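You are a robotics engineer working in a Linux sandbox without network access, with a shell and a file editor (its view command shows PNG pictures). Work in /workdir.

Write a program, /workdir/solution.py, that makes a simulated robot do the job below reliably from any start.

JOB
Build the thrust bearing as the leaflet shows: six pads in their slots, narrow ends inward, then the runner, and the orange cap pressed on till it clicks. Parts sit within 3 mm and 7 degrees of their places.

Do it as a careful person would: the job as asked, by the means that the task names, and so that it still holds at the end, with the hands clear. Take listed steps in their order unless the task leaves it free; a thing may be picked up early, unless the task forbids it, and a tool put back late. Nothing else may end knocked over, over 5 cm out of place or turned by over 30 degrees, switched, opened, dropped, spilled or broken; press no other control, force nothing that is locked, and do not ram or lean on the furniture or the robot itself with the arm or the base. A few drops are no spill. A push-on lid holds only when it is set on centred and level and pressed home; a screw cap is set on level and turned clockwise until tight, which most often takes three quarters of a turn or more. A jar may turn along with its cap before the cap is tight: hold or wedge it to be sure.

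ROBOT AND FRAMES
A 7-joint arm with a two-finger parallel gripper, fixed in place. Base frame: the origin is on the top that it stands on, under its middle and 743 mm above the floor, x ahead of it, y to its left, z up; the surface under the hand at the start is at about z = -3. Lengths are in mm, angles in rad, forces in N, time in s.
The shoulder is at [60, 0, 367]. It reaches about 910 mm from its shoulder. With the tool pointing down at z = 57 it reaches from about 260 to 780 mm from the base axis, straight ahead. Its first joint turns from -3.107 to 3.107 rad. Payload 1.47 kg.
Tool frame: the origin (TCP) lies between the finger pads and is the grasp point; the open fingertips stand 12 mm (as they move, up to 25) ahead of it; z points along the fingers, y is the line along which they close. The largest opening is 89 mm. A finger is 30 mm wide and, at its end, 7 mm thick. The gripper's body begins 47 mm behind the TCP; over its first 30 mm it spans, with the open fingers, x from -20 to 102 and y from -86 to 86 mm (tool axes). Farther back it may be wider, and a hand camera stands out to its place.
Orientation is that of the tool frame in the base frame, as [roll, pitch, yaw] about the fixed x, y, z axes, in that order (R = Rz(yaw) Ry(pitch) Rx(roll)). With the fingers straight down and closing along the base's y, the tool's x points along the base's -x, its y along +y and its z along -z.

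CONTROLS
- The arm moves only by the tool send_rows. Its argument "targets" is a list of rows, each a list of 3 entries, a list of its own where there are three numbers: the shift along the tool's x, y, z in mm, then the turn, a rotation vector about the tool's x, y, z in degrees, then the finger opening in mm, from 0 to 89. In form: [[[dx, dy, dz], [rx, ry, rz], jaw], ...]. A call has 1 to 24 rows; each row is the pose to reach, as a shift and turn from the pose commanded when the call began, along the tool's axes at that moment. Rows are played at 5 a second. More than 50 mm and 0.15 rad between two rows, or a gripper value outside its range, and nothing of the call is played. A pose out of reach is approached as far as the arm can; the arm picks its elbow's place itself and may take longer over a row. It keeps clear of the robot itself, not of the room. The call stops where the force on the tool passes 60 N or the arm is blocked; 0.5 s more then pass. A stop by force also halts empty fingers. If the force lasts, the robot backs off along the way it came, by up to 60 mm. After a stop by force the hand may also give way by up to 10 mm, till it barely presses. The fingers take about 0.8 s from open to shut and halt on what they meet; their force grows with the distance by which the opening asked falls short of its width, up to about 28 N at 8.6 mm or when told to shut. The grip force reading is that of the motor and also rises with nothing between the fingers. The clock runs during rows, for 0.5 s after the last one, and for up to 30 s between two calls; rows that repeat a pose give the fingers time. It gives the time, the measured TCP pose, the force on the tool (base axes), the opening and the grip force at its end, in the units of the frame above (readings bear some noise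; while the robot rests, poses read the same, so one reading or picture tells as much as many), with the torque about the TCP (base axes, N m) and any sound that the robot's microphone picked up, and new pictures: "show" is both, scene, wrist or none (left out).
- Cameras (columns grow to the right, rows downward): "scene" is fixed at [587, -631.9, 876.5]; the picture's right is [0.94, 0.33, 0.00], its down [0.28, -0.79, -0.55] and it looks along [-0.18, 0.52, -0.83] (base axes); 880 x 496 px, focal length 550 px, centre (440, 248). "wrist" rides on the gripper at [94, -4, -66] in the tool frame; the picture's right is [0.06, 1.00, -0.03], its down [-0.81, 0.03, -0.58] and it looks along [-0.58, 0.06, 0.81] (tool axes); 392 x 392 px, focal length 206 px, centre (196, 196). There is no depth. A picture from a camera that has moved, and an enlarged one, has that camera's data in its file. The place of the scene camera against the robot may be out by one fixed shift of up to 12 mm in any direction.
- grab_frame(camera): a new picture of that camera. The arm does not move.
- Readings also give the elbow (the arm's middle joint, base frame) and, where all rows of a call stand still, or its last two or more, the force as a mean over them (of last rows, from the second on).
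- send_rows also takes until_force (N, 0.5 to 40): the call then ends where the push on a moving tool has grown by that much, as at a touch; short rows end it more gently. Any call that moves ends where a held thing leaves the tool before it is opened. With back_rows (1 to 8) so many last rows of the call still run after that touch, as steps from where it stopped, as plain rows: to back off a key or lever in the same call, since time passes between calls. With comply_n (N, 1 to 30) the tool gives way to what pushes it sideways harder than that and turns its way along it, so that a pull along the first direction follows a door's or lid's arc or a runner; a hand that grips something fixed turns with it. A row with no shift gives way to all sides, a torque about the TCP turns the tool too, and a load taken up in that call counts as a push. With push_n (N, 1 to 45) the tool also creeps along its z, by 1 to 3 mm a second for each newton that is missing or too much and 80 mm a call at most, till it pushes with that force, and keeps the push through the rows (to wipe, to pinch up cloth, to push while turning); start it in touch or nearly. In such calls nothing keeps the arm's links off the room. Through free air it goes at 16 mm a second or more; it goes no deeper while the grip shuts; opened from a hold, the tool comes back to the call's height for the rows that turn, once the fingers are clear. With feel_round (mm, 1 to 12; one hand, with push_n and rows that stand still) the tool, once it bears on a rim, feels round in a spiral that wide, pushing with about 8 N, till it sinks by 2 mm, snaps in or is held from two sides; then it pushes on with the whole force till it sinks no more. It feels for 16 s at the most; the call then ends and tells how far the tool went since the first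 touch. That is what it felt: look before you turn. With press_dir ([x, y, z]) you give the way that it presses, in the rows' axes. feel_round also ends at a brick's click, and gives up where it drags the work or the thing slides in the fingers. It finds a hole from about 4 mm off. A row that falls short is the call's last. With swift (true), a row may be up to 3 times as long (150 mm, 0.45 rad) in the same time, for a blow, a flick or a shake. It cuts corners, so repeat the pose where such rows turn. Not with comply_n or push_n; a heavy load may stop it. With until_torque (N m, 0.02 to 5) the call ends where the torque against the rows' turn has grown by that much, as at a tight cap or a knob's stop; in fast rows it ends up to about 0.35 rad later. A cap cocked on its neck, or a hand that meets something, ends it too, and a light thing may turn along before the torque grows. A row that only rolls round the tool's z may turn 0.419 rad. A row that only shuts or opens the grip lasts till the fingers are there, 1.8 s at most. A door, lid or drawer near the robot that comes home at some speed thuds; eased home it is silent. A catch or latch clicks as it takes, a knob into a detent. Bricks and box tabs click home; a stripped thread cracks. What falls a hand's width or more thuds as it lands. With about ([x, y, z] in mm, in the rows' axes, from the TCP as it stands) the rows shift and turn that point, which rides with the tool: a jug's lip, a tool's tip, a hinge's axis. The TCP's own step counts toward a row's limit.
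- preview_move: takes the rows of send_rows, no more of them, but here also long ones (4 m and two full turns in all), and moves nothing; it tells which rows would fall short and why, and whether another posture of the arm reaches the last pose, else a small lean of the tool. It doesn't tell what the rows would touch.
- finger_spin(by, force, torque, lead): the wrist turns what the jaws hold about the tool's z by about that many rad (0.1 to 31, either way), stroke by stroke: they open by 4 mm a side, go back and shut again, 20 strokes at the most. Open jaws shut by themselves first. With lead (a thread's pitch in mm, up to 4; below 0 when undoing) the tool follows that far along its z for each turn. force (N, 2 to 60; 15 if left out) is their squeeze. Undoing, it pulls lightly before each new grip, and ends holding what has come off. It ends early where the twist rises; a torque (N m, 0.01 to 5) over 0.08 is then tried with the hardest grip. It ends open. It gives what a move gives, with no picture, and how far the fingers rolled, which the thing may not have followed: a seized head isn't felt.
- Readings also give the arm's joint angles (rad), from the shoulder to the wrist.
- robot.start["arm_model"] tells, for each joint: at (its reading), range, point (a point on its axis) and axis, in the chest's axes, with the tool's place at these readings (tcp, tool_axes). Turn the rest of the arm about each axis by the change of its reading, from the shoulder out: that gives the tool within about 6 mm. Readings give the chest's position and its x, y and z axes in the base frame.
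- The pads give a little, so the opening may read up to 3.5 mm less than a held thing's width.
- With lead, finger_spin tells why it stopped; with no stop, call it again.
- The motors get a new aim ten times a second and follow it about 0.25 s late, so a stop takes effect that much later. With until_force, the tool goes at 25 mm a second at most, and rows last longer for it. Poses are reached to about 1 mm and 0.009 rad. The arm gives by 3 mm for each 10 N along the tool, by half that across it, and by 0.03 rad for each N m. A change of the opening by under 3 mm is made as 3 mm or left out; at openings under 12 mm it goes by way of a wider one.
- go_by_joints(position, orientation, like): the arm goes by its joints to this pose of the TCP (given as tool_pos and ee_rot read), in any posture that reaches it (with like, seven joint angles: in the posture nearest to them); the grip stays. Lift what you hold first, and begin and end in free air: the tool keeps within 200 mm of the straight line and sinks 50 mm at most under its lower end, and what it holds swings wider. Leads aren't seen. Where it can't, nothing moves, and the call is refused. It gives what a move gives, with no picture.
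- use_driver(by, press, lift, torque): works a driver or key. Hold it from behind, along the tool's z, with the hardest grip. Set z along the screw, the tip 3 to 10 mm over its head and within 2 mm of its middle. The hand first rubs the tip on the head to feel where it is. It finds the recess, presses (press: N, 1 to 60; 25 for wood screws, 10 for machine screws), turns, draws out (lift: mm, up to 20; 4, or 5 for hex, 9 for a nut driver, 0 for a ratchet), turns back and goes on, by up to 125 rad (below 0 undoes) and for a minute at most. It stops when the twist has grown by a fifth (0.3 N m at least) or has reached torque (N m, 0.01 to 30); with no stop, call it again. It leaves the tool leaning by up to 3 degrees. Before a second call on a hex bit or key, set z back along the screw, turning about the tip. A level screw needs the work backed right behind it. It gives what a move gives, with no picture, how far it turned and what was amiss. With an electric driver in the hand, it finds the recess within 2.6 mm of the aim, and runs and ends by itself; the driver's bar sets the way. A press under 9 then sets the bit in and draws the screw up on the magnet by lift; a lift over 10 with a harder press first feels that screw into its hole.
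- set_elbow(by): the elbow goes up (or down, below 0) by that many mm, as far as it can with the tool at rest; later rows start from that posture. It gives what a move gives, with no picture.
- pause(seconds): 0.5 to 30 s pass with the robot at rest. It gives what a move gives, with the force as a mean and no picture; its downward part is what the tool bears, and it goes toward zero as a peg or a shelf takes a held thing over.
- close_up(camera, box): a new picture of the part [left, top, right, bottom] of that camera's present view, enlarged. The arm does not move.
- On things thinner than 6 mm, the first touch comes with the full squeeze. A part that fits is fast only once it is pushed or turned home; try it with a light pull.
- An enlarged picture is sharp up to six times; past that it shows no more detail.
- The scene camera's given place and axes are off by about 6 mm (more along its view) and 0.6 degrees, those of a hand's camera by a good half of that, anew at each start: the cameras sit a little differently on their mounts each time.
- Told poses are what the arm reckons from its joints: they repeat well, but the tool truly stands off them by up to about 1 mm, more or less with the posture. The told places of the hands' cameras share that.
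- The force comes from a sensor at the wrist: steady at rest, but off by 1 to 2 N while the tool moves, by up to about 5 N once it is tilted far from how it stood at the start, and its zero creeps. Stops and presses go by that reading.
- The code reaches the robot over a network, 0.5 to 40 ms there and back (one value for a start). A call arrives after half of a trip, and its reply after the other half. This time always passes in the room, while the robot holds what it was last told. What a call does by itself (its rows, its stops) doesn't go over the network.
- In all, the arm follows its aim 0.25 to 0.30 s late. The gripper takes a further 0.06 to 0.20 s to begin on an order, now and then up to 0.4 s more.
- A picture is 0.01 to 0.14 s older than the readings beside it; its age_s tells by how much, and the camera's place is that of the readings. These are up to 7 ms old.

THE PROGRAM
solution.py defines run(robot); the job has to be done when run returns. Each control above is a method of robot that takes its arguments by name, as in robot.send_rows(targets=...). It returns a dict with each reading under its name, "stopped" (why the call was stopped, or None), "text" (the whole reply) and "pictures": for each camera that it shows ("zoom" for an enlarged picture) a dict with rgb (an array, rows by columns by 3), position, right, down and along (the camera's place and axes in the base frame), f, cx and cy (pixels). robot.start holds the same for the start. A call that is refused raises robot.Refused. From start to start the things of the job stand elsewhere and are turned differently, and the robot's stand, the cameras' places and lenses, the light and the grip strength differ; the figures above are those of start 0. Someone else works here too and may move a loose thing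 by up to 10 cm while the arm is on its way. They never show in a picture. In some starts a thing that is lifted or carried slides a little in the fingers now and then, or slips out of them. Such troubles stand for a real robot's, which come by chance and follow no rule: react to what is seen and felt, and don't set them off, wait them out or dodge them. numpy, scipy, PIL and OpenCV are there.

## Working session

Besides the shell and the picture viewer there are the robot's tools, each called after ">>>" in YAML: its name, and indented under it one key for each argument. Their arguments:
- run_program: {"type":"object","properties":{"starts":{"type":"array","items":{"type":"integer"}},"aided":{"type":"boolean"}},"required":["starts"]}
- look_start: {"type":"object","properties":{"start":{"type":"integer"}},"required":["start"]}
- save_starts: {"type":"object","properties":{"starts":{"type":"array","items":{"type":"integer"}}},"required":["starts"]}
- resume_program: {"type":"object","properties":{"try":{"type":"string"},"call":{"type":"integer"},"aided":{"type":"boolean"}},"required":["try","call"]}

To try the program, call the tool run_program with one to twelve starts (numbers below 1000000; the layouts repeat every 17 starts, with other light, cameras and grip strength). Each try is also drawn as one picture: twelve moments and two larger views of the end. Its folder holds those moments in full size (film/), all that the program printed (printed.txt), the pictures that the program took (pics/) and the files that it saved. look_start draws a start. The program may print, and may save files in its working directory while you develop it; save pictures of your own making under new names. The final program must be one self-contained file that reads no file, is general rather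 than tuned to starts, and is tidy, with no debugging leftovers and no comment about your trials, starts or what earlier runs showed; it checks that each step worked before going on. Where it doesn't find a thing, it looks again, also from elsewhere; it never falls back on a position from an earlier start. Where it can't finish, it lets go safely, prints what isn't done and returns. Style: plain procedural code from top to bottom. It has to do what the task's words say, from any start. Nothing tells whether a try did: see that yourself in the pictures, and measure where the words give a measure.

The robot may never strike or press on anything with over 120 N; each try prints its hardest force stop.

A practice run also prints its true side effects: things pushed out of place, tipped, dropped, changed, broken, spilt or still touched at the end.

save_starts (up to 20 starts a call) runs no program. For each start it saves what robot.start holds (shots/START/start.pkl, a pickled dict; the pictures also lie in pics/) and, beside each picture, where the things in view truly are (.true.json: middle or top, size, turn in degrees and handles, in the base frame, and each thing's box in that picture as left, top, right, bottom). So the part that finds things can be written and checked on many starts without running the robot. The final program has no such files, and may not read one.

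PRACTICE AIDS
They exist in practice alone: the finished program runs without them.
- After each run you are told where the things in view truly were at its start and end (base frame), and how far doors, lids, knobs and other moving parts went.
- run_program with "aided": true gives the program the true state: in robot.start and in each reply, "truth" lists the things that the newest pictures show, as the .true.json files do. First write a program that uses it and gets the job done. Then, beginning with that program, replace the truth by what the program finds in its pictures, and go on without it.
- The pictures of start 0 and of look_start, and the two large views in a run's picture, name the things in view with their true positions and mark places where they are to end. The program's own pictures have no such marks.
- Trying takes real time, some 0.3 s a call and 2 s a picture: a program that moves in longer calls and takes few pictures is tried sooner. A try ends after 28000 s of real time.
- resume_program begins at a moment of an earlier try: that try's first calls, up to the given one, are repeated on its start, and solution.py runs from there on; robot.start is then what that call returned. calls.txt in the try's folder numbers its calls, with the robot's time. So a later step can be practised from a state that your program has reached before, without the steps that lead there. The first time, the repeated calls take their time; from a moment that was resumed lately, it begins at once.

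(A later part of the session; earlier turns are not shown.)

>>> run_program:
  starts: [102,103,104,105,106,107,108,109,110,111,112,113]

```text
start 102: the program ran to its end; ended at 679 s after 424 calls; force stops 0; side effects: none; picture: runs/022_start102/film.png
truly, at the start (base frame, mm): pad carrier middle [438.0, -165.0, 43.0], turned -48.0 degrees; thrust pad middle [230.0, -21.0, 20.0], turned 58.0 degrees; thrust pad middle [282.0, 83.0, 20.0], turned -28.0 degrees; thrust pad middle [368.0, 120.0, 20.0], turned 53.0 degrees; thrust pad middle [335.0, -25.0, 20.0], turned -95.0 degrees; thrust pad middle [438.0, -1.0, 20.0], turned 167.0 degrees; thrust pad middle [389.0, 28.0, 19.0], turned -33.0 degrees; carbon runner middle [666.0, -237.0, 24.0], turned -110.0 degrees; orange keeper cap middle [569.0, -412.0, 5.0], turned 135.0 degrees; pad board middle [332.0, 15.0, 7.0], turned -43.0 degrees; thrust bearing leaflet middle [710.0, 2.0, 129.0], turned -49.0 degrees; runner board middle [602.0, -271.0, 2.0], turned -38.0 degrees
truly, at the end (base frame, mm): pad carrier middle [438.0, -165.0, 43.0], turned -48.0 degrees; thrust pad middle [452.0, -124.0, 29.0], turned 72.0 degrees; thrust pad middle [409.0, -133.0, 29.0], turned 132.0 degrees; thrust pad middle [481.0, -157.0, 29.0], turned 11.0 degrees; thrust pad middle [425.0, -207.0, 29.0], turned -108.0 degrees; thrust pad middle [468.0, -198.0, 29.0], turned -48.0 degrees; carbon runner middle [439.0, -165.0, 59.0], turned -109.0 degrees; orange keeper cap middle [438.0, -165.0, 86.0], turned 154.0 degrees; runner board middle [602.0, -271.0, 2.0], turned -38.0 degrees
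The bearing is built.
done 8 surveyx1 layx1

start 103: the program ran to its end; ended at 862 s after 578 calls; force stops 0; side effects: none; picture: runs/022_start103/film.png
truly, at the start (base frame, mm): pad carrier middle [461.0, -267.0, 33.0], turned -55.0 degrees; thrust pad middle [474.0, -380.0, 12.0], turned 57.0 degrees; thrust pad middle [342.0, -6.0, 2.0], turned 61.0 degrees; thrust pad middle [610.0, -401.0, 12.0], turned 93.0 degrees; thrust pad middle [511.0, -473.0, 12.0], turned 148.0 degrees; thrust pad middle [595.0, -457.0, 13.0], turned -68.0 degrees; thrust pad middle [314.0, -58.0, 13.0], turned -133.0 degrees; carbon runner middle [428.0, -130.0, 18.0], turned -147.0 degrees; orange keeper cap middle [295.0, -92.0, 10.0], turned 98.0 degrees; runner board middle [382.0, -107.0, -3.0], turned -47.0 degrees
truly, at the end (base frame, mm): pad carrier middle [463.0, -267.0, 33.0], turned -55.0 degrees; thrust pad middle [502.0, -264.0, 21.0], turned 4.0 degrees; thrust pad middle [486.0, -299.0, 21.0], turned -55.0 degrees; thrust pad middle [441.0, -236.0, 21.0], turned 125.0 degrees; thrust pad middle [447.0, -302.0, 21.0], turned -115.0 degrees; thrust pad middle [425.0, -271.0, 21.0], turned -175.0 degrees; carbon runner middle [463.0, -268.0, 47.0], turned -152.0 degrees; orange keeper cap middle [463.0, -267.0, 71.0], turned 101.0 degrees; runner board middle [382.0, -107.0, -3.0], turned -47.0 degrees; pad board middle [580.0, -420.0, 1.0], turned -68.0 degrees
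The bearing is built.
done 8 surveyx2 slipx3 pickx2 travelx1 heldx1 lowerx1 layx2

start 104: the program ran to its end; ended at 667 s after 436 calls; force stops 0; side effects: none; picture: runs/022_start104/film.png
truly, at the start (base frame, mm): pad carrier middle [452.0, 227.0, 35.0], turned 0.0 degrees; thrust pad middle [161.0, 148.0, 5.0], turned -16.0 degrees; thrust pad middle [269.0, 229.0, 12.0], turned -73.0 degrees; thrust pad middle [260.0, 137.0, 13.0], turned -130.0 degrees; thrust pad middle [203.0, 289.0, 13.0], turned 4.0 degrees; thrust pad middle [316.0, 228.0, 14.0], turned -3.0 degrees; thrust pad middle [334.0, 357.0, 2.0], turned 153.0 degrees; carbon runner middle [653.0, 238.0, 17.0], turned 85.0 degrees; orange keeper cap middle [747.0, 246.0, 5.0], turned 110.0 degrees; valve strainer middle [142.0, 569.0, 30.0], turned -37.0 degrees; pad board middle [274.0, 230.0, 1.0], turned -3.0 degrees; thrust bearing leaflet middle [415.0, 528.0, 123.0], turned -1.0 degrees
truly, at the end (base frame, mm): pad carrier middle [452.0, 227.0, 35.0], turned 0.0 degrees; thrust pad middle [473.0, 192.0, 22.0], turned -60.0 degrees; thrust pad middle [472.0, 263.0, 22.0], turned 60.0 degrees; thrust pad middle [493.0, 227.0, 22.0], turned 0.0 degrees; carbon runner middle [452.0, 227.0, 50.0], turned 67.0 degrees; orange keeper cap middle [452.0, 227.0, 76.0], turned 113.0 degrees; runner board middle [648.0, 202.0, -4.0], turned -7.0 degrees; pad board middle [274.0, 230.0, 1.0], turned -3.0 degrees
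The bearing is built.
done 8 surveyx1 layx1

start 105: the program ran to its end; ended at 944 s after 593 calls; force stops 0; side effects: none; picture: runs/022_start105/film.png
truly, at the start (base frame, mm): pad carrier middle [518.0, -59.0, 43.0], turned -37.0 degrees; thrust pad middle [357.0, 65.0, 18.0], turned -167.0 degrees; thrust pad middle [408.0, -22.0, 19.0], turned 137.0 degrees; thrust pad middle [446.0, 187.0, 8.0], turned -124.0 degrees; thrust pad middle [249.0, 36.0, 19.0], turned -55.0 degrees; thrust pad middle [453.0, 136.0, 22.0], turned -141.0 degrees; thrust pad middle [417.0, 74.0, 19.0], turned -120.0 degrees; carbon runner middle [740.0, -129.0, 24.0], turned -59.0 degrees; orange keeper cap middle [661.0, -56.0, 15.0], turned -124.0 degrees; runner board middle [677.0, -134.0, 1.0], turned -29.0 degrees; pad board middle [378.0, 70.0, 7.0], turned -35.0 degrees
truly, at the end (base frame, mm): pad carrier middle [518.0, -59.0, 43.0], turned -37.0 degrees; thrust pad middle [478.0, -76.0, 29.0], turned -157.0 degrees; thrust pad middle [484.0, -33.0, 29.0], turned 143.0 degrees; thrust pad middle [553.0, -85.0, 29.0], turned -37.0 degrees; thrust pad middle [513.0, -102.0, 29.0], turned -97.0 degrees; carbon runner middle [518.0, -59.0, 59.0], turned -47.0 degrees; orange keeper cap middle [518.0, -59.0, 86.0], turned -117.0 degrees; runner board middle [677.0, -134.0, 1.0], turned -29.0 degrees; pad board middle [378.0, 70.0, 7.0], turned -35.0 degrees
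The bearing is built.
done 8 surveyx2 layx5 slipx1

start 106: the program ran to its end; ended at 932 s after 629 calls; force stops 0; side effects: none; picture: runs/022_start106/film.png
truly, at the start (base frame, mm): pad carrier middle [355.0, -410.0, 33.0], turned 99.0 degrees; thrust pad middle [641.0, -359.0, 13.0], turned 17.0 degrees; thrust pad middle [595.0, -371.0, 15.0], turned 82.0 degrees; thrust pad middle [589.0, -496.0, 13.0], turned -78.0 degrees; thrust pad middle [500.0, -349.0, 13.0], turned -49.0 degrees; thrust pad middle [512.0, -382.0, 14.0], turned 161.0 degrees; thrust pad middle [466.0, -423.0, 13.0], turned 148.0 degrees; carbon runner middle [152.0, -383.0, 19.0], turned 172.0 degrees; orange keeper cap middle [217.0, -251.0, 11.0], turned -6.0 degrees; runner board middle [142.0, -322.0, -2.0], turned 167.0 degrees; thrust bearing leaflet middle [267.0, -614.0, 125.0], turned 171.0 degrees; blue work shorts middle [-70.0, -367.0, 27.0], its own corners (two of the hem, then the upper outer ends) [[-50.0, -322.0, -6.0], [-168.0, -305.0, -6.0], [-199.0, -411.0, -3.0], [-58.0, -463.0, -5.0]], the middle of its top edge [-148.0, -374.0, -6.0], 18% lying open
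truly, at the end (base frame, mm): pad carrier middle [355.0, -410.0, 33.0], turned 99.0 degrees; thrust pad middle [385.0, -387.0, 21.0], turned 39.0 degrees; thrust pad middle [350.0, -373.0, 21.0], turned 99.0 degrees; thrust pad middle [391.0, -424.0, 21.0], turned -21.0 degrees; thrust pad middle [361.0, -448.0, 21.0], turned -81.0 degrees; carbon runner middle [355.0, -411.0, 47.0], turned 161.0 degrees; orange keeper cap middle [355.0, -410.0, 71.0], turned -2.0 degrees; pad board middle [548.0, -394.0, 2.0], turned 161.0 degrees; runner board middle [142.0, -322.0, -2.0], turned 167.0 degrees
The bearing is built.
done 8 surveyx3 layx4 refitx1 pickx1 slipx1

start 107: the program ran to its end; ended at 629 s after 422 calls; force stops 0; side effects: none; picture: runs/022_start107/film.png
truly, at the start (base frame, mm): pad carrier middle [514.0, -218.0, 38.0], turned 174.0 degrees; thrust pad middle [654.0, -120.0, 18.0], turned -47.0 degrees; thrust pad middle [605.0, -311.0, 8.0], turned 136.0 degrees; thrust pad middle [785.0, -216.0, 8.0], turned 165.0 degrees; thrust pad middle [751.0, -114.0, 8.0], turned 78.0 degrees; thrust pad middle [635.0, -208.0, 19.0], turned -163.0 degrees; thrust pad middle [695.0, -268.0, 18.0], turned 5.0 degrees; carbon runner middle [306.0, -295.0, 23.0], turned -170.0 degrees; orange keeper cap middle [419.0, -303.0, 15.0], turned -150.0 degrees; runner board middle [326.0, -245.0, 2.0], turned -172.0 degrees; pad board middle [673.0, -197.0, 7.0], turned -163.0 degrees
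truly, at the end (base frame, mm): pad carrier middle [514.0, -218.0, 38.0], turned 174.0 degrees; thrust pad middle [552.0, -223.0, 26.0], turned -6.0 degrees; thrust pad middle [499.0, -183.0, 26.0], turned 113.0 degrees; thrust pad middle [537.0, -188.0, 26.0], turned 54.0 degrees; thrust pad middle [529.0, -254.0, 26.0], turned -67.0 degrees; carbon runner middle [514.0, -219.0, 52.0], turned -178.0 degrees; orange keeper cap middle [514.0, -218.0, 77.0], turned -157.0 degrees; pad board middle [673.0, -197.0, 7.0], turned -163.0 degrees; runner board middle [326.0, -245.0, 2.0], turned -172.0 degrees
The bearing is built.
done 8 surveyx1 layx1

start 108: the program ran to its end; ended at 1460 s after 973 calls; force stops 0; side effects: none; picture: runs/022_start108/film.png
truly, at the start (base frame, mm): pad carrier middle [382.0, -339.0, 39.0], turned -172.0 degrees; thrust pad middle [575.0, -270.0, 17.0], turned 82.0 degrees; thrust pad middle [619.0, -405.0, 17.0], turned 83.0 degrees; thrust pad middle [640.0, -289.0, 16.0], turned 42.0 degrees; thrust pad middle [584.0, -349.0, 17.0], turned 120.0 degrees; thrust pad middle [538.0, -351.0, 18.0], turned -18.0 degrees; thrust pad middle [465.0, -364.0, 13.0], turned -146.0 degrees; carbon runner middle [186.0, -295.0, 22.0], turned 64.0 degrees; orange keeper cap middle [216.0, -206.0, 14.0], turned 50.0 degrees; pad board middle [576.0, -364.0, 6.0], turned 162.0 degrees; runner board middle [183.0, -259.0, 2.0], turned 176.0 degrees; thrust bearing leaflet middle [270.0, -525.0, 129.0], turned 170.0 degrees
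truly, at the end (base frame, mm): pad carrier middle [382.0, -339.0, 39.0], turned -172.0 degrees; thrust pad middle [358.0, -308.0, 26.0], turned 128.0 degrees; thrust pad middle [397.0, -302.0, 26.0], turned 68.0 degrees; thrust pad middle [421.0, -334.0, 26.0], turned 7.0 degrees; thrust pad middle [406.0, -370.0, 26.0], turned -52.0 degrees; carbon runner middle [382.0, -339.0, 53.0], turned 63.0 degrees; orange keeper cap middle [382.0, -339.0, 78.0], turned 44.0 degrees; pad board middle [576.0, -364.0, 6.0], turned 162.0 degrees; runner board middle [183.0, -259.0, 2.0], turned 176.0 degrees
The bearing is built.
done 8 surveyx6 slipx5 travelx2 heldx2 lowerx2 layx6

start 109: the program ran to its end; ended at 570 s after 369 calls; force stops 0; side effects: none; picture: runs/022_start109/film.png
truly, at the start (base frame, mm): pad carrier middle [525.0, -39.0, 37.0], turned -23.0 degrees; thrust pad middle [722.0, -155.0, 17.0], turned 146.0 degrees; thrust pad middle [719.0, -209.0, 16.0], turned 172.0 degrees; thrust pad middle [694.0, -260.0, 16.0], turned -139.0 degrees; thrust pad middle [681.0, -88.0, 16.0], turned 37.0 degrees; thrust pad middle [621.0, -161.0, 17.0], turned 146.0 degrees; thrust pad middle [650.0, -144.0, 16.0], turned -157.0 degrees; carbon runner middle [343.0, -15.0, 22.0], turned 72.0 degrees; orange keeper cap middle [772.0, -201.0, 3.0], turned 35.0 degrees; runner board middle [355.0, 20.0, 1.0], turned 150.0 degrees; thrust bearing leaflet middle [679.0, 104.0, 128.0], turned -36.0 degrees; pad board middle [654.0, -183.0, 5.0], turned 146.0 degrees; valve strainer middle [402.0, 277.0, 35.0], turned -17.0 degrees
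truly, at the end (base frame, mm): pad carrier middle [525.0, -39.0, 37.0], turned -23.0 degrees; thrust pad middle [494.0, -63.0, 25.0], turned -143.0 degrees; thrust pad middle [561.0, -54.0, 25.0], turned -23.0 degrees; thrust pad middle [556.0, -15.0, 25.0], turned 38.0 degrees; thrust pad middle [530.0, -78.0, 25.0], turned -83.0 degrees; carbon runner middle [525.0, -39.0, 52.0], turned 79.0 degrees; orange keeper cap middle [525.0, -39.0, 76.0], turned 44.0 degrees; pad board middle [654.0, -183.0, 5.0], turned 146.0 degrees; runner board middle [355.0, 20.0, 1.0], turned 150.0 degrees
The bearing is built.
done 8 surveyx1

start 110: the program ran to its end; ended at 712 s after 464 calls; force stops 0; side effects: none; picture: runs/022_start110/film.png
truly, at the start (base frame, mm): pad carrier middle [417.0, -188.0, 37.0], turned 125.0 degrees; thrust pad middle [615.0, -340.0, 4.0], turned -15.0 degrees; thrust pad middle [520.0, -430.0, 16.0], turned -51.0 degrees; thrust pad middle [340.0, 85.0, 5.0], turned 151.0 degrees; thrust pad middle [516.0, -322.0, 16.0], turned 129.0 degrees; thrust pad middle [466.0, -364.0, 16.0], turned 129.0 degrees; thrust pad middle [416.0, -330.0, 8.0], turned 51.0 degrees; carbon runner middle [268.0, -91.0, 21.0], turned 33.0 degrees; orange keeper cap middle [325.0, -8.0, 12.0], turned 77.0 degrees; pad board middle [493.0, -397.0, 3.0], turned 129.0 degrees; runner board middle [277.0, -70.0, -1.0], turned 132.0 degrees; thrust bearing leaflet middle [636.0, -94.0, 126.0], turned -51.0 degrees
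truly, at the end (base frame, mm): pad carrier middle [417.0, -188.0, 37.0], turned 125.0 degrees; thrust pad middle [441.0, -222.0, 24.0], turned -55.0 degrees; thrust pad middle [458.0, -185.0, 24.0], turned 4.0 degrees; thrust pad middle [399.0, -226.0, 24.0], turned -115.0 degrees; thrust pad middle [376.0, -191.0, 24.0], turned -176.0 degrees; carbon runner middle [417.0, -188.0, 53.0], turned 19.0 degrees; orange keeper cap middle [417.0, -188.0, 79.0], turned 88.0 degrees; pad board middle [493.0, -397.0, 3.0], turned 129.0 degrees; runner board middle [277.0, -70.0, -1.0], turned 132.0 degrees
The bearing is built.
done 8 surveyx1 layx2

start 111: the program ran to its end; ended at 941 s after 585 calls; force stops 0; side effects: none; picture: runs/022_start111/film.png
truly, at the start (base frame, mm): pad carrier middle [484.0, -295.0, 38.0], turned 165.0 degrees; thrust pad middle [759.0, -171.0, 8.0], turned 4.0 degrees; thrust pad middle [617.0, -368.0, 17.0], turned 173.0 degrees; thrust pad middle [705.0, -370.0, 17.0], turned 62.0 degrees; thrust pad middle [729.0, -251.0, 17.0], turned -167.0 degrees; thrust pad middle [640.0, -289.0, 18.0], turned -174.0 degrees; thrust pad middle [666.0, -308.0, 17.0], turned 6.0 degrees; carbon runner middle [271.0, -282.0, 23.0], turned -64.0 degrees; orange keeper cap middle [252.0, -144.0, 15.0], turned -133.0 degrees; runner board middle [285.0, -232.0, 2.0], turned 173.0 degrees
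truly, at the end (base frame, mm): pad carrier middle [484.0, -295.0, 38.0], turned 165.0 degrees; thrust pad middle [521.0, -305.0, 25.0], turned -15.0 degrees; thrust pad middle [448.0, -285.0, 25.0], turned 165.0 degrees; thrust pad middle [475.0, -258.0, 25.0], turned 104.0 degrees; thrust pad middle [457.0, -322.0, 25.0], turned -135.0 degrees; thrust pad middle [511.0, -268.0, 25.0], turned 45.0 degrees; carbon runner middle [484.0, -295.0, 51.0], turned -82.0 degrees; orange keeper cap middle [484.0, -295.0, 75.0], turned -127.0 degrees; runner board middle [285.0, -232.0, 2.0], turned 173.0 degrees; pad board middle [679.0, -285.0, 6.0], turned -174.0 degrees
The bearing is built.
done 8 surveyx3 slipx2 travelx1 heldx1 lowerx1 layx3

start 112: the program ran to its end; ended at 758 s after 479 calls; force stops 0; side effects: none; picture: runs/022_start112/film.png
truly, at the start (base frame, mm): pad carrier middle [500.0, 140.0, 40.0], turned -10.0 degrees; thrust pad middle [252.0, 97.0, 18.0], turned -12.0 degrees; thrust pad middle [295.0, 188.0, 19.0], turned -12.0 degrees; thrust pad middle [301.0, 287.0, 18.0], turned -97.0 degrees; thrust pad middle [236.0, 231.0, 7.0], turned 7.0 degrees; thrust pad middle [378.0, 171.0, 19.0], turned -12.0 degrees; thrust pad middle [355.0, 225.0, 18.0], turned -8.0 degrees; carbon runner middle [744.0, 158.0, 23.0], turned 51.0 degrees; orange keeper cap middle [625.0, 81.0, 14.0], turned -104.0 degrees; runner board middle [697.0, 125.0, 1.0], turned -9.0 degrees; pad board middle [337.0, 180.0, 6.0], turned -12.0 degrees
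truly, at the end (base frame, mm): pad carrier middle [500.0, 140.0, 40.0], turned -10.0 degrees; thrust pad middle [487.0, 179.0, 27.0], turned 110.0 degrees; thrust pad middle [515.0, 101.0, 27.0], turned -70.0 degrees; thrust pad middle [542.0, 132.0, 27.0], turned -10.0 degrees; thrust pad middle [474.0, 108.0, 27.0], turned -130.0 degrees; thrust pad middle [460.0, 147.0, 27.0], turned 170.0 degrees; carbon runner middle [501.0, 140.0, 55.0], turned 51.0 degrees; orange keeper cap middle [501.0, 140.0, 82.0], turned -89.0 degrees; pad board middle [337.0, 180.0, 6.0], turned -12.0 degrees; runner board middle [697.0, 125.0, 1.0], turned -9.0 degrees
The bearing is built.
done 8 surveyx2 refitx1 pickx1 layx1

start 113: the program ran to its end; ended at 935 s after 596 calls; force stops 0; side effects: none; picture: runs/022_start113/film.png
truly, at the start (base frame, mm): pad carrier middle [435.0, -57.0, 39.0], turned -25.0 degrees; thrust pad middle [226.0, -27.0, 9.0], turned -77.0 degrees; thrust pad middle [273.0, 44.0, 18.0], turned -171.0 degrees; thrust pad middle [330.0, 84.0, 18.0], turned -158.0 degrees; thrust pad middle [353.0, 166.0, 8.0], turned -28.0 degrees; thrust pad middle [334.0, 39.0, 19.0], turned 138.0 degrees; thrust pad middle [448.0, 72.0, 9.0], turned -115.0 degrees; carbon runner middle [648.0, -127.0, 24.0], turned -117.0 degrees; orange keeper cap middle [630.0, -273.0, 5.0], turned 35.0 degrees; valve strainer middle [429.0, 346.0, 35.0], turned 8.0 degrees; pad board middle [304.0, 65.0, 7.0], turned -42.0 degrees; thrust bearing leaflet middle [686.0, 100.0, 130.0], turned -39.0 degrees; runner board middle [584.0, -157.0, 3.0], turned -40.0 degrees
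truly, at the end (base frame, mm): pad carrier middle [436.0, -56.0, 39.0], turned -25.0 degrees; thrust pad middle [468.0, -34.0, 27.0], turned 35.0 degrees; thrust pad middle [471.0, -73.0, 27.0], turned -25.0 degrees; thrust pad middle [404.0, -78.0, 27.0], turned -145.0 degrees; thrust pad middle [439.0, -95.0, 27.0], turned -85.0 degrees; carbon runner middle [435.0, -57.0, 53.0], turned -103.0 degrees; orange keeper cap middle [436.0, -56.0, 78.0], turned 47.0 degrees; runner board middle [584.0, -157.0, 3.0], turned -40.0 degrees
The bearing is built.
done 8 surveyx3 slipx2 layx3
```

```bash
cd /workdir && for d in runs/022_*; do echo "== $d $(grep -c 'snap' $d/log.txt) $(grep PUSH $d/log.txt | sed -E 's/.*PUSH//' | tr '\n' ' ')"; awk '/PLAN/{p=$0} /left the tool|pick False/{print p; print "     " $0}' $d/log.txt | sed -E 's/ +/ /g; s/; the commanded pose is now the measured one//; s/STOP send_rows stopped//; s/up\[[^]]*\]//' | cut -c1-140; done
```

```text
== runs/022_start102 2  [439.8, -165.7, 119.3] [-15.7, -0.5, 45.4] snap 
== runs/022_start103 2  [464.3, -267.4, 102.3] [-15.4, 5.3, 44.7] snap 
[232 337s] PLAN 8.0 pad [314.8 -57.5 11.6] yaw-133 tilt0  w42 cost2.0 lean15/15 camx-1.0 -> SEAT 11.9s
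 [242 360s]  in row 5: the held thing left the tool [306.0, -66.1, 55.6]
[232 337s] PLAN 8.0 pad [314.8 -57.5 11.6] yaw-133 tilt0  w42 cost2.0 lean15/15 camx-1.0 -> SEAT 11.9s
 [242 362s] glide short d[0.0 0.0 0.2] r[0.0 0.0 0.0] [-0.3, 0.0, -0.3] [0.0, -0.03, 0.01] stopped in row 5: the held thing left the tool; t
[232 337s] PLAN 8.0 pad [314.8 -57.5 11.6] yaw-133 tilt0  w42 cost2.0 lean15/15 camx-1.0 -> SEAT 11.9s
 [245 367s] pick False jaw 7.9 F0.0
[285 422s] PLAN 8.0 pad [344.4 -6.0 1.0] yaw61 tilt39  w28 cost4.4 lean20/50 camx-0.0 -> SEAT 1.8s
 [295 438s]  in row 5: the held thing left the tool [333.2, -9.9, 45.2]
[285 422s] PLAN 8.0 pad [344.4 -6.0 1.0] yaw61 tilt39  w28 cost4.4 lean20/50 camx-0.0 -> SEAT 1.8s
 [295 440s] glide short d[ 0.7 -0.6 0.1] r[0.0 0.0 0.0] [-0.5, 0.2, -0.3] [-0.02, -0.05, -0.01] stopped in row 5: the held thing left the to
[285 422s] PLAN 8.0 pad [344.4 -6.0 1.0] yaw61 tilt39  w28 cost4.4 lean20/50 camx-0.0 -> SEAT 1.8s
 [298 445s] pick False jaw 8.4 F0.1
[307 454s] PLAN 8.0 pad [344.7 -5.2 0.8] yaw59 tilt39  w28 cost5.6 lean17/45 camx0.0 -> SEAT 1.9s
 [320 474s]  in row 9: the held thing left the tool [431.0, -126.5, 144.5]
== runs/022_start104 2  [453.6, 227.7, 109.3] [-11.7, -14.0, 45.0] snap 
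== runs/022_start105 2  [519.3, -58.9, 118.9] [-18.7, -4.2, 44.8] snap 
[208 310s] PLAN 8.0 pad [249.1 35.8 16.3] yaw-55 tilt0  w28 cost0.5 lean20/20 camx0.0 -> [ 474.0 -296.0 5.7] yaw-60 tilt0 39.4s
 [220 356s]  in row 5: the held thing left the tool [258.9, 42.6, 124.7]
[208 310s] PLAN 8.0 pad [249.1 35.8 16.3] yaw-55 tilt0  w28 cost0.5 lean20/20 camx0.0 -> [ 474.0 -296.0 5.7] yaw-60 tilt0 39.4s
 [220 357s] glide short d[ 0.2 0.0 -15.9] r[ 0.1 -0.1 -0.0] [0.1, 0.3, 0.8] [-0.01, -0.02, 0.02] stopped in row 5: the held thing left the t
== runs/022_start106 2  [354.3, -411.1, 101.4] [-5.5, 21.9, 45.9] snap 
[263 384s] PLAN 8.0 pad [ 593.5 -373.5 14.3] yaw70 tilt90  w14 cost2.6 lean0/44 camx-0.0 -> [ 524.0 -128.0 1.9] yaw90 tilt46 0.4s
 [271 394s] pick False jaw 8.1 F0.1
[410 601s] PLAN 8.0 pad [ 524.0 -127.6 0.9] yaw60 tilt0  w42 cost1.3 lean0/0 camx-1.0 -> SEAT 3.8s
 [422 622s]  in row 5: the held thing left the tool [532.3, -112.1, 113.9]
[410 601s] PLAN 8.0 pad [ 524.0 -127.6 0.9] yaw60 tilt0  w42 cost1.3 lean0/0 camx-1.0 -> SEAT 3.8s
 [422 623s] glide short d[ -0.6 -0.5 -15.4] r[0.0 0.0 0.0] [1.1, 0.2, -0.2] [-0.02, 0.16, 0.0] stopped in row 5: the held thing left the too
== runs/022_start107 2  [513.9, -218.6, 107.6] [-13.6, 12.5, 43.7] snap 
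== runs/022_start108 2  [382.3, -339.4, 109.3] [-8.3, 15.8, 45.5] snap 
[180 252s] PLAN 8.0 pad [ 584.2 -349.4 15.3] yaw121 tilt0  w42 cost1.6 lean10/10 camx-1.0 -> SEAT 7.1s
 [192 275s]  in row 6: the held thing left the tool [579.2, -342.4, 133.1]
[180 252s] PLAN 8.0 pad [ 584.2 -349.4 15.3] yaw121 tilt0  w42 cost1.6 lean10/10 camx-1.0 -> SEAT 7.1s
 [192 277s] glide short d[-0.4 0.2 -3.7] r[-0.2 -0.1 -0.0] [-0.5, 0.3, -0.6] [-0.01, -0.07, -0.02] stopped in row 6: the held thing left the
[272 391s] PLAN 8.0 pad [ 640.9 -290.1 14.5] yaw43 tilt32  w42 cost2.2 lean32/0 camx1.0 -> SEAT 3.0s
 [285 412s]  in row 11: the held thing left the tool; the commanded pose is now the measured on [451.1, -298.4, 130.6]
[381 547s] PLAN 8.0 pad [ 544.8 -116.1 5.6] yaw-150 tilt0  w42 cost1.1 lean0/0 camx-1.0 -> SEAT 4.5s
 [394 570s]  in row 5: the held thing left the tool [493.3, -194.3, 132.1]
[574 885s] PLAN 8.0 pad [ 544.4 -120.2 5.5] yaw-90 tilt0  w42 cost1.1 lean0/0 camx-1.0 -> SEAT 3.5s
 [585 903s]  in row 5: the held thing left the tool [544.6, -135.3, 63.6]
[574 885s] PLAN 8.0 pad [ 544.4 -120.2 5.5] yaw-90 tilt0  w42 cost1.1 lean0/0 camx-1.0 -> SEAT 3.5s
 [585 904s] glide short d[0.5 0.3 0.7] r[0.0 0.0 0.0] [-0.2, 0.1, 0.6] [-0.03, -0.04, 0.0] stopped in row 5: the held thing left the tool; t
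[787 1185s] PLAN 8.0 pad [ 551.1 -112.6 10.5] yaw-145 tilt90  w14 cost2.8 lean1/51 camx-0.9 -> [ 544.0 -116.0 5.5] yaw-155 tilt39 0.3s
 [798 1200s]  in row 4: the held thing left the tool [547.3, -107.1, 74.4]
[787 1185s] PLAN 8.0 pad [ 551.1 -112.6 10.5] yaw-145 tilt90  w14 cost2.8 lean1/51 camx-0.9 -> [ 544.0 -116.0 5.5] yaw-155 tilt39 0.3s
 [798 1201s] glide short d[ 0.4 0.1 -0.2] r[-0.0 -0.0 -0.0] [-0.3, 0.4, 0.7] [-0.09, -0.06, 0.02] stopped in row 4: the held thing left the 
== runs/022_start109 2  [525.9, -39.0, 107.7] [-16.1, -4.2, 44.5] snap 
== runs/022_start110 2  [416.6, -189.1, 110.3] [-17.3, 2.3, 44.5] snap 
== runs/022_start111 2  [483.9, -296.2, 106.5] [-11.9, 15.5, 44.5] snap 
[149 203s] PLAN 8.0 pad [ 758.6 -170.7 5.1] yaw4 tilt0  w42 cost1.2 lean5/5 camx-1.0 -> SEAT 9.6s
 [162 230s]  in row 6: the held thing left the tool [692.3, -219.6, 142.9]
[300 475s] PLAN 8.0 pad [ 704.9 -369.9 14.5] yaw62 tilt0  w28 cost0.8 lean10/10 camx0.0 -> [550.0 -38.0 5.4] yaw60 tilt0 29.9s
 [311 519s]  in row 4: the held thing left the tool [698.5, -367.5, 75.1]
[300 475s] PLAN 8.0 pad [ 704.9 -369.9 14.5] yaw62 tilt0  w28 cost0.8 lean10/10 camx0.0 -> [550.0 -38.0 5.4] yaw60 tilt0 29.9s
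 [311 520s] glide short d[ 0.1 -0.3 -2.1] r[-0.0 -0.0 -0.1] [-0.1, 0.0, 0.0] [-0.01, -0.02, 0.0] stopped in row 4: the held thing left the t
== runs/022_start112 1  [501.2, 140.4, 114.6] [-16.6, -13.5, 44.9] None 
[228 336s] PLAN 8.0 pad [236.5 230.9 4.8] yaw7 tilt0  w42 cost1.1 lean0/0 camx1.0 -> SEAT 5.0s
 [236 352s] pick False jaw 8.0 F0.0
== runs/022_start113 2  [434.9, -55.1, 108.7] [-13.2, -2.1, 45.8] snap 
[124 152s] PLAN 8.0 pad [332.3 39.4 16.7] yaw139 tilt0  w42 cost1.6 lean0/0 camx-1.0 -> SEAT 20.8s
 [136 195s]  in row 6: the held thing left the tool [332.4, 40.1, 134.1]
[124 152s] PLAN 8.0 pad [332.3 39.4 16.7] yaw139 tilt0  w42 cost1.6 lean0/0 camx-1.0 -> SEAT 20.8s
 [136 197s] glide short d[ 0.0 -0.1 0.4] r[-0.1 0.1 0.0] [-0.2, 0.2, -0.4] [-0.02, -0.02, -0.01] stopped in row 6: the held thing left the t
[410 657s] PLAN 8.0 pad [ 401.1 -325.3 5.8] yaw94 tilt39  w28 cost1.2 lean15/35 camx0.0 -> [ 402.0 -326.0 6.1] yaw90 tilt0 2.9s
 [421 676s]  in row 1: the held thing left the tool [396.1, -332.7, 45.4]
[410 657s] PLAN 8.0 pad [ 401.1 -325.3 5.8] yaw94 tilt39  w28 cost1.2 lean15/35 camx0.0 -> [ 402.0 -326.0 6.1] yaw90 tilt0 2.9s
 [421 677s] glide short d[ -0.8 5.1 -18.5] r[ 0.3 -0.2 -0.1] [0.1, -0.2, -0.7] [0.05, 0.02, 0.01] stopped in row 1: the held thing left the 
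```

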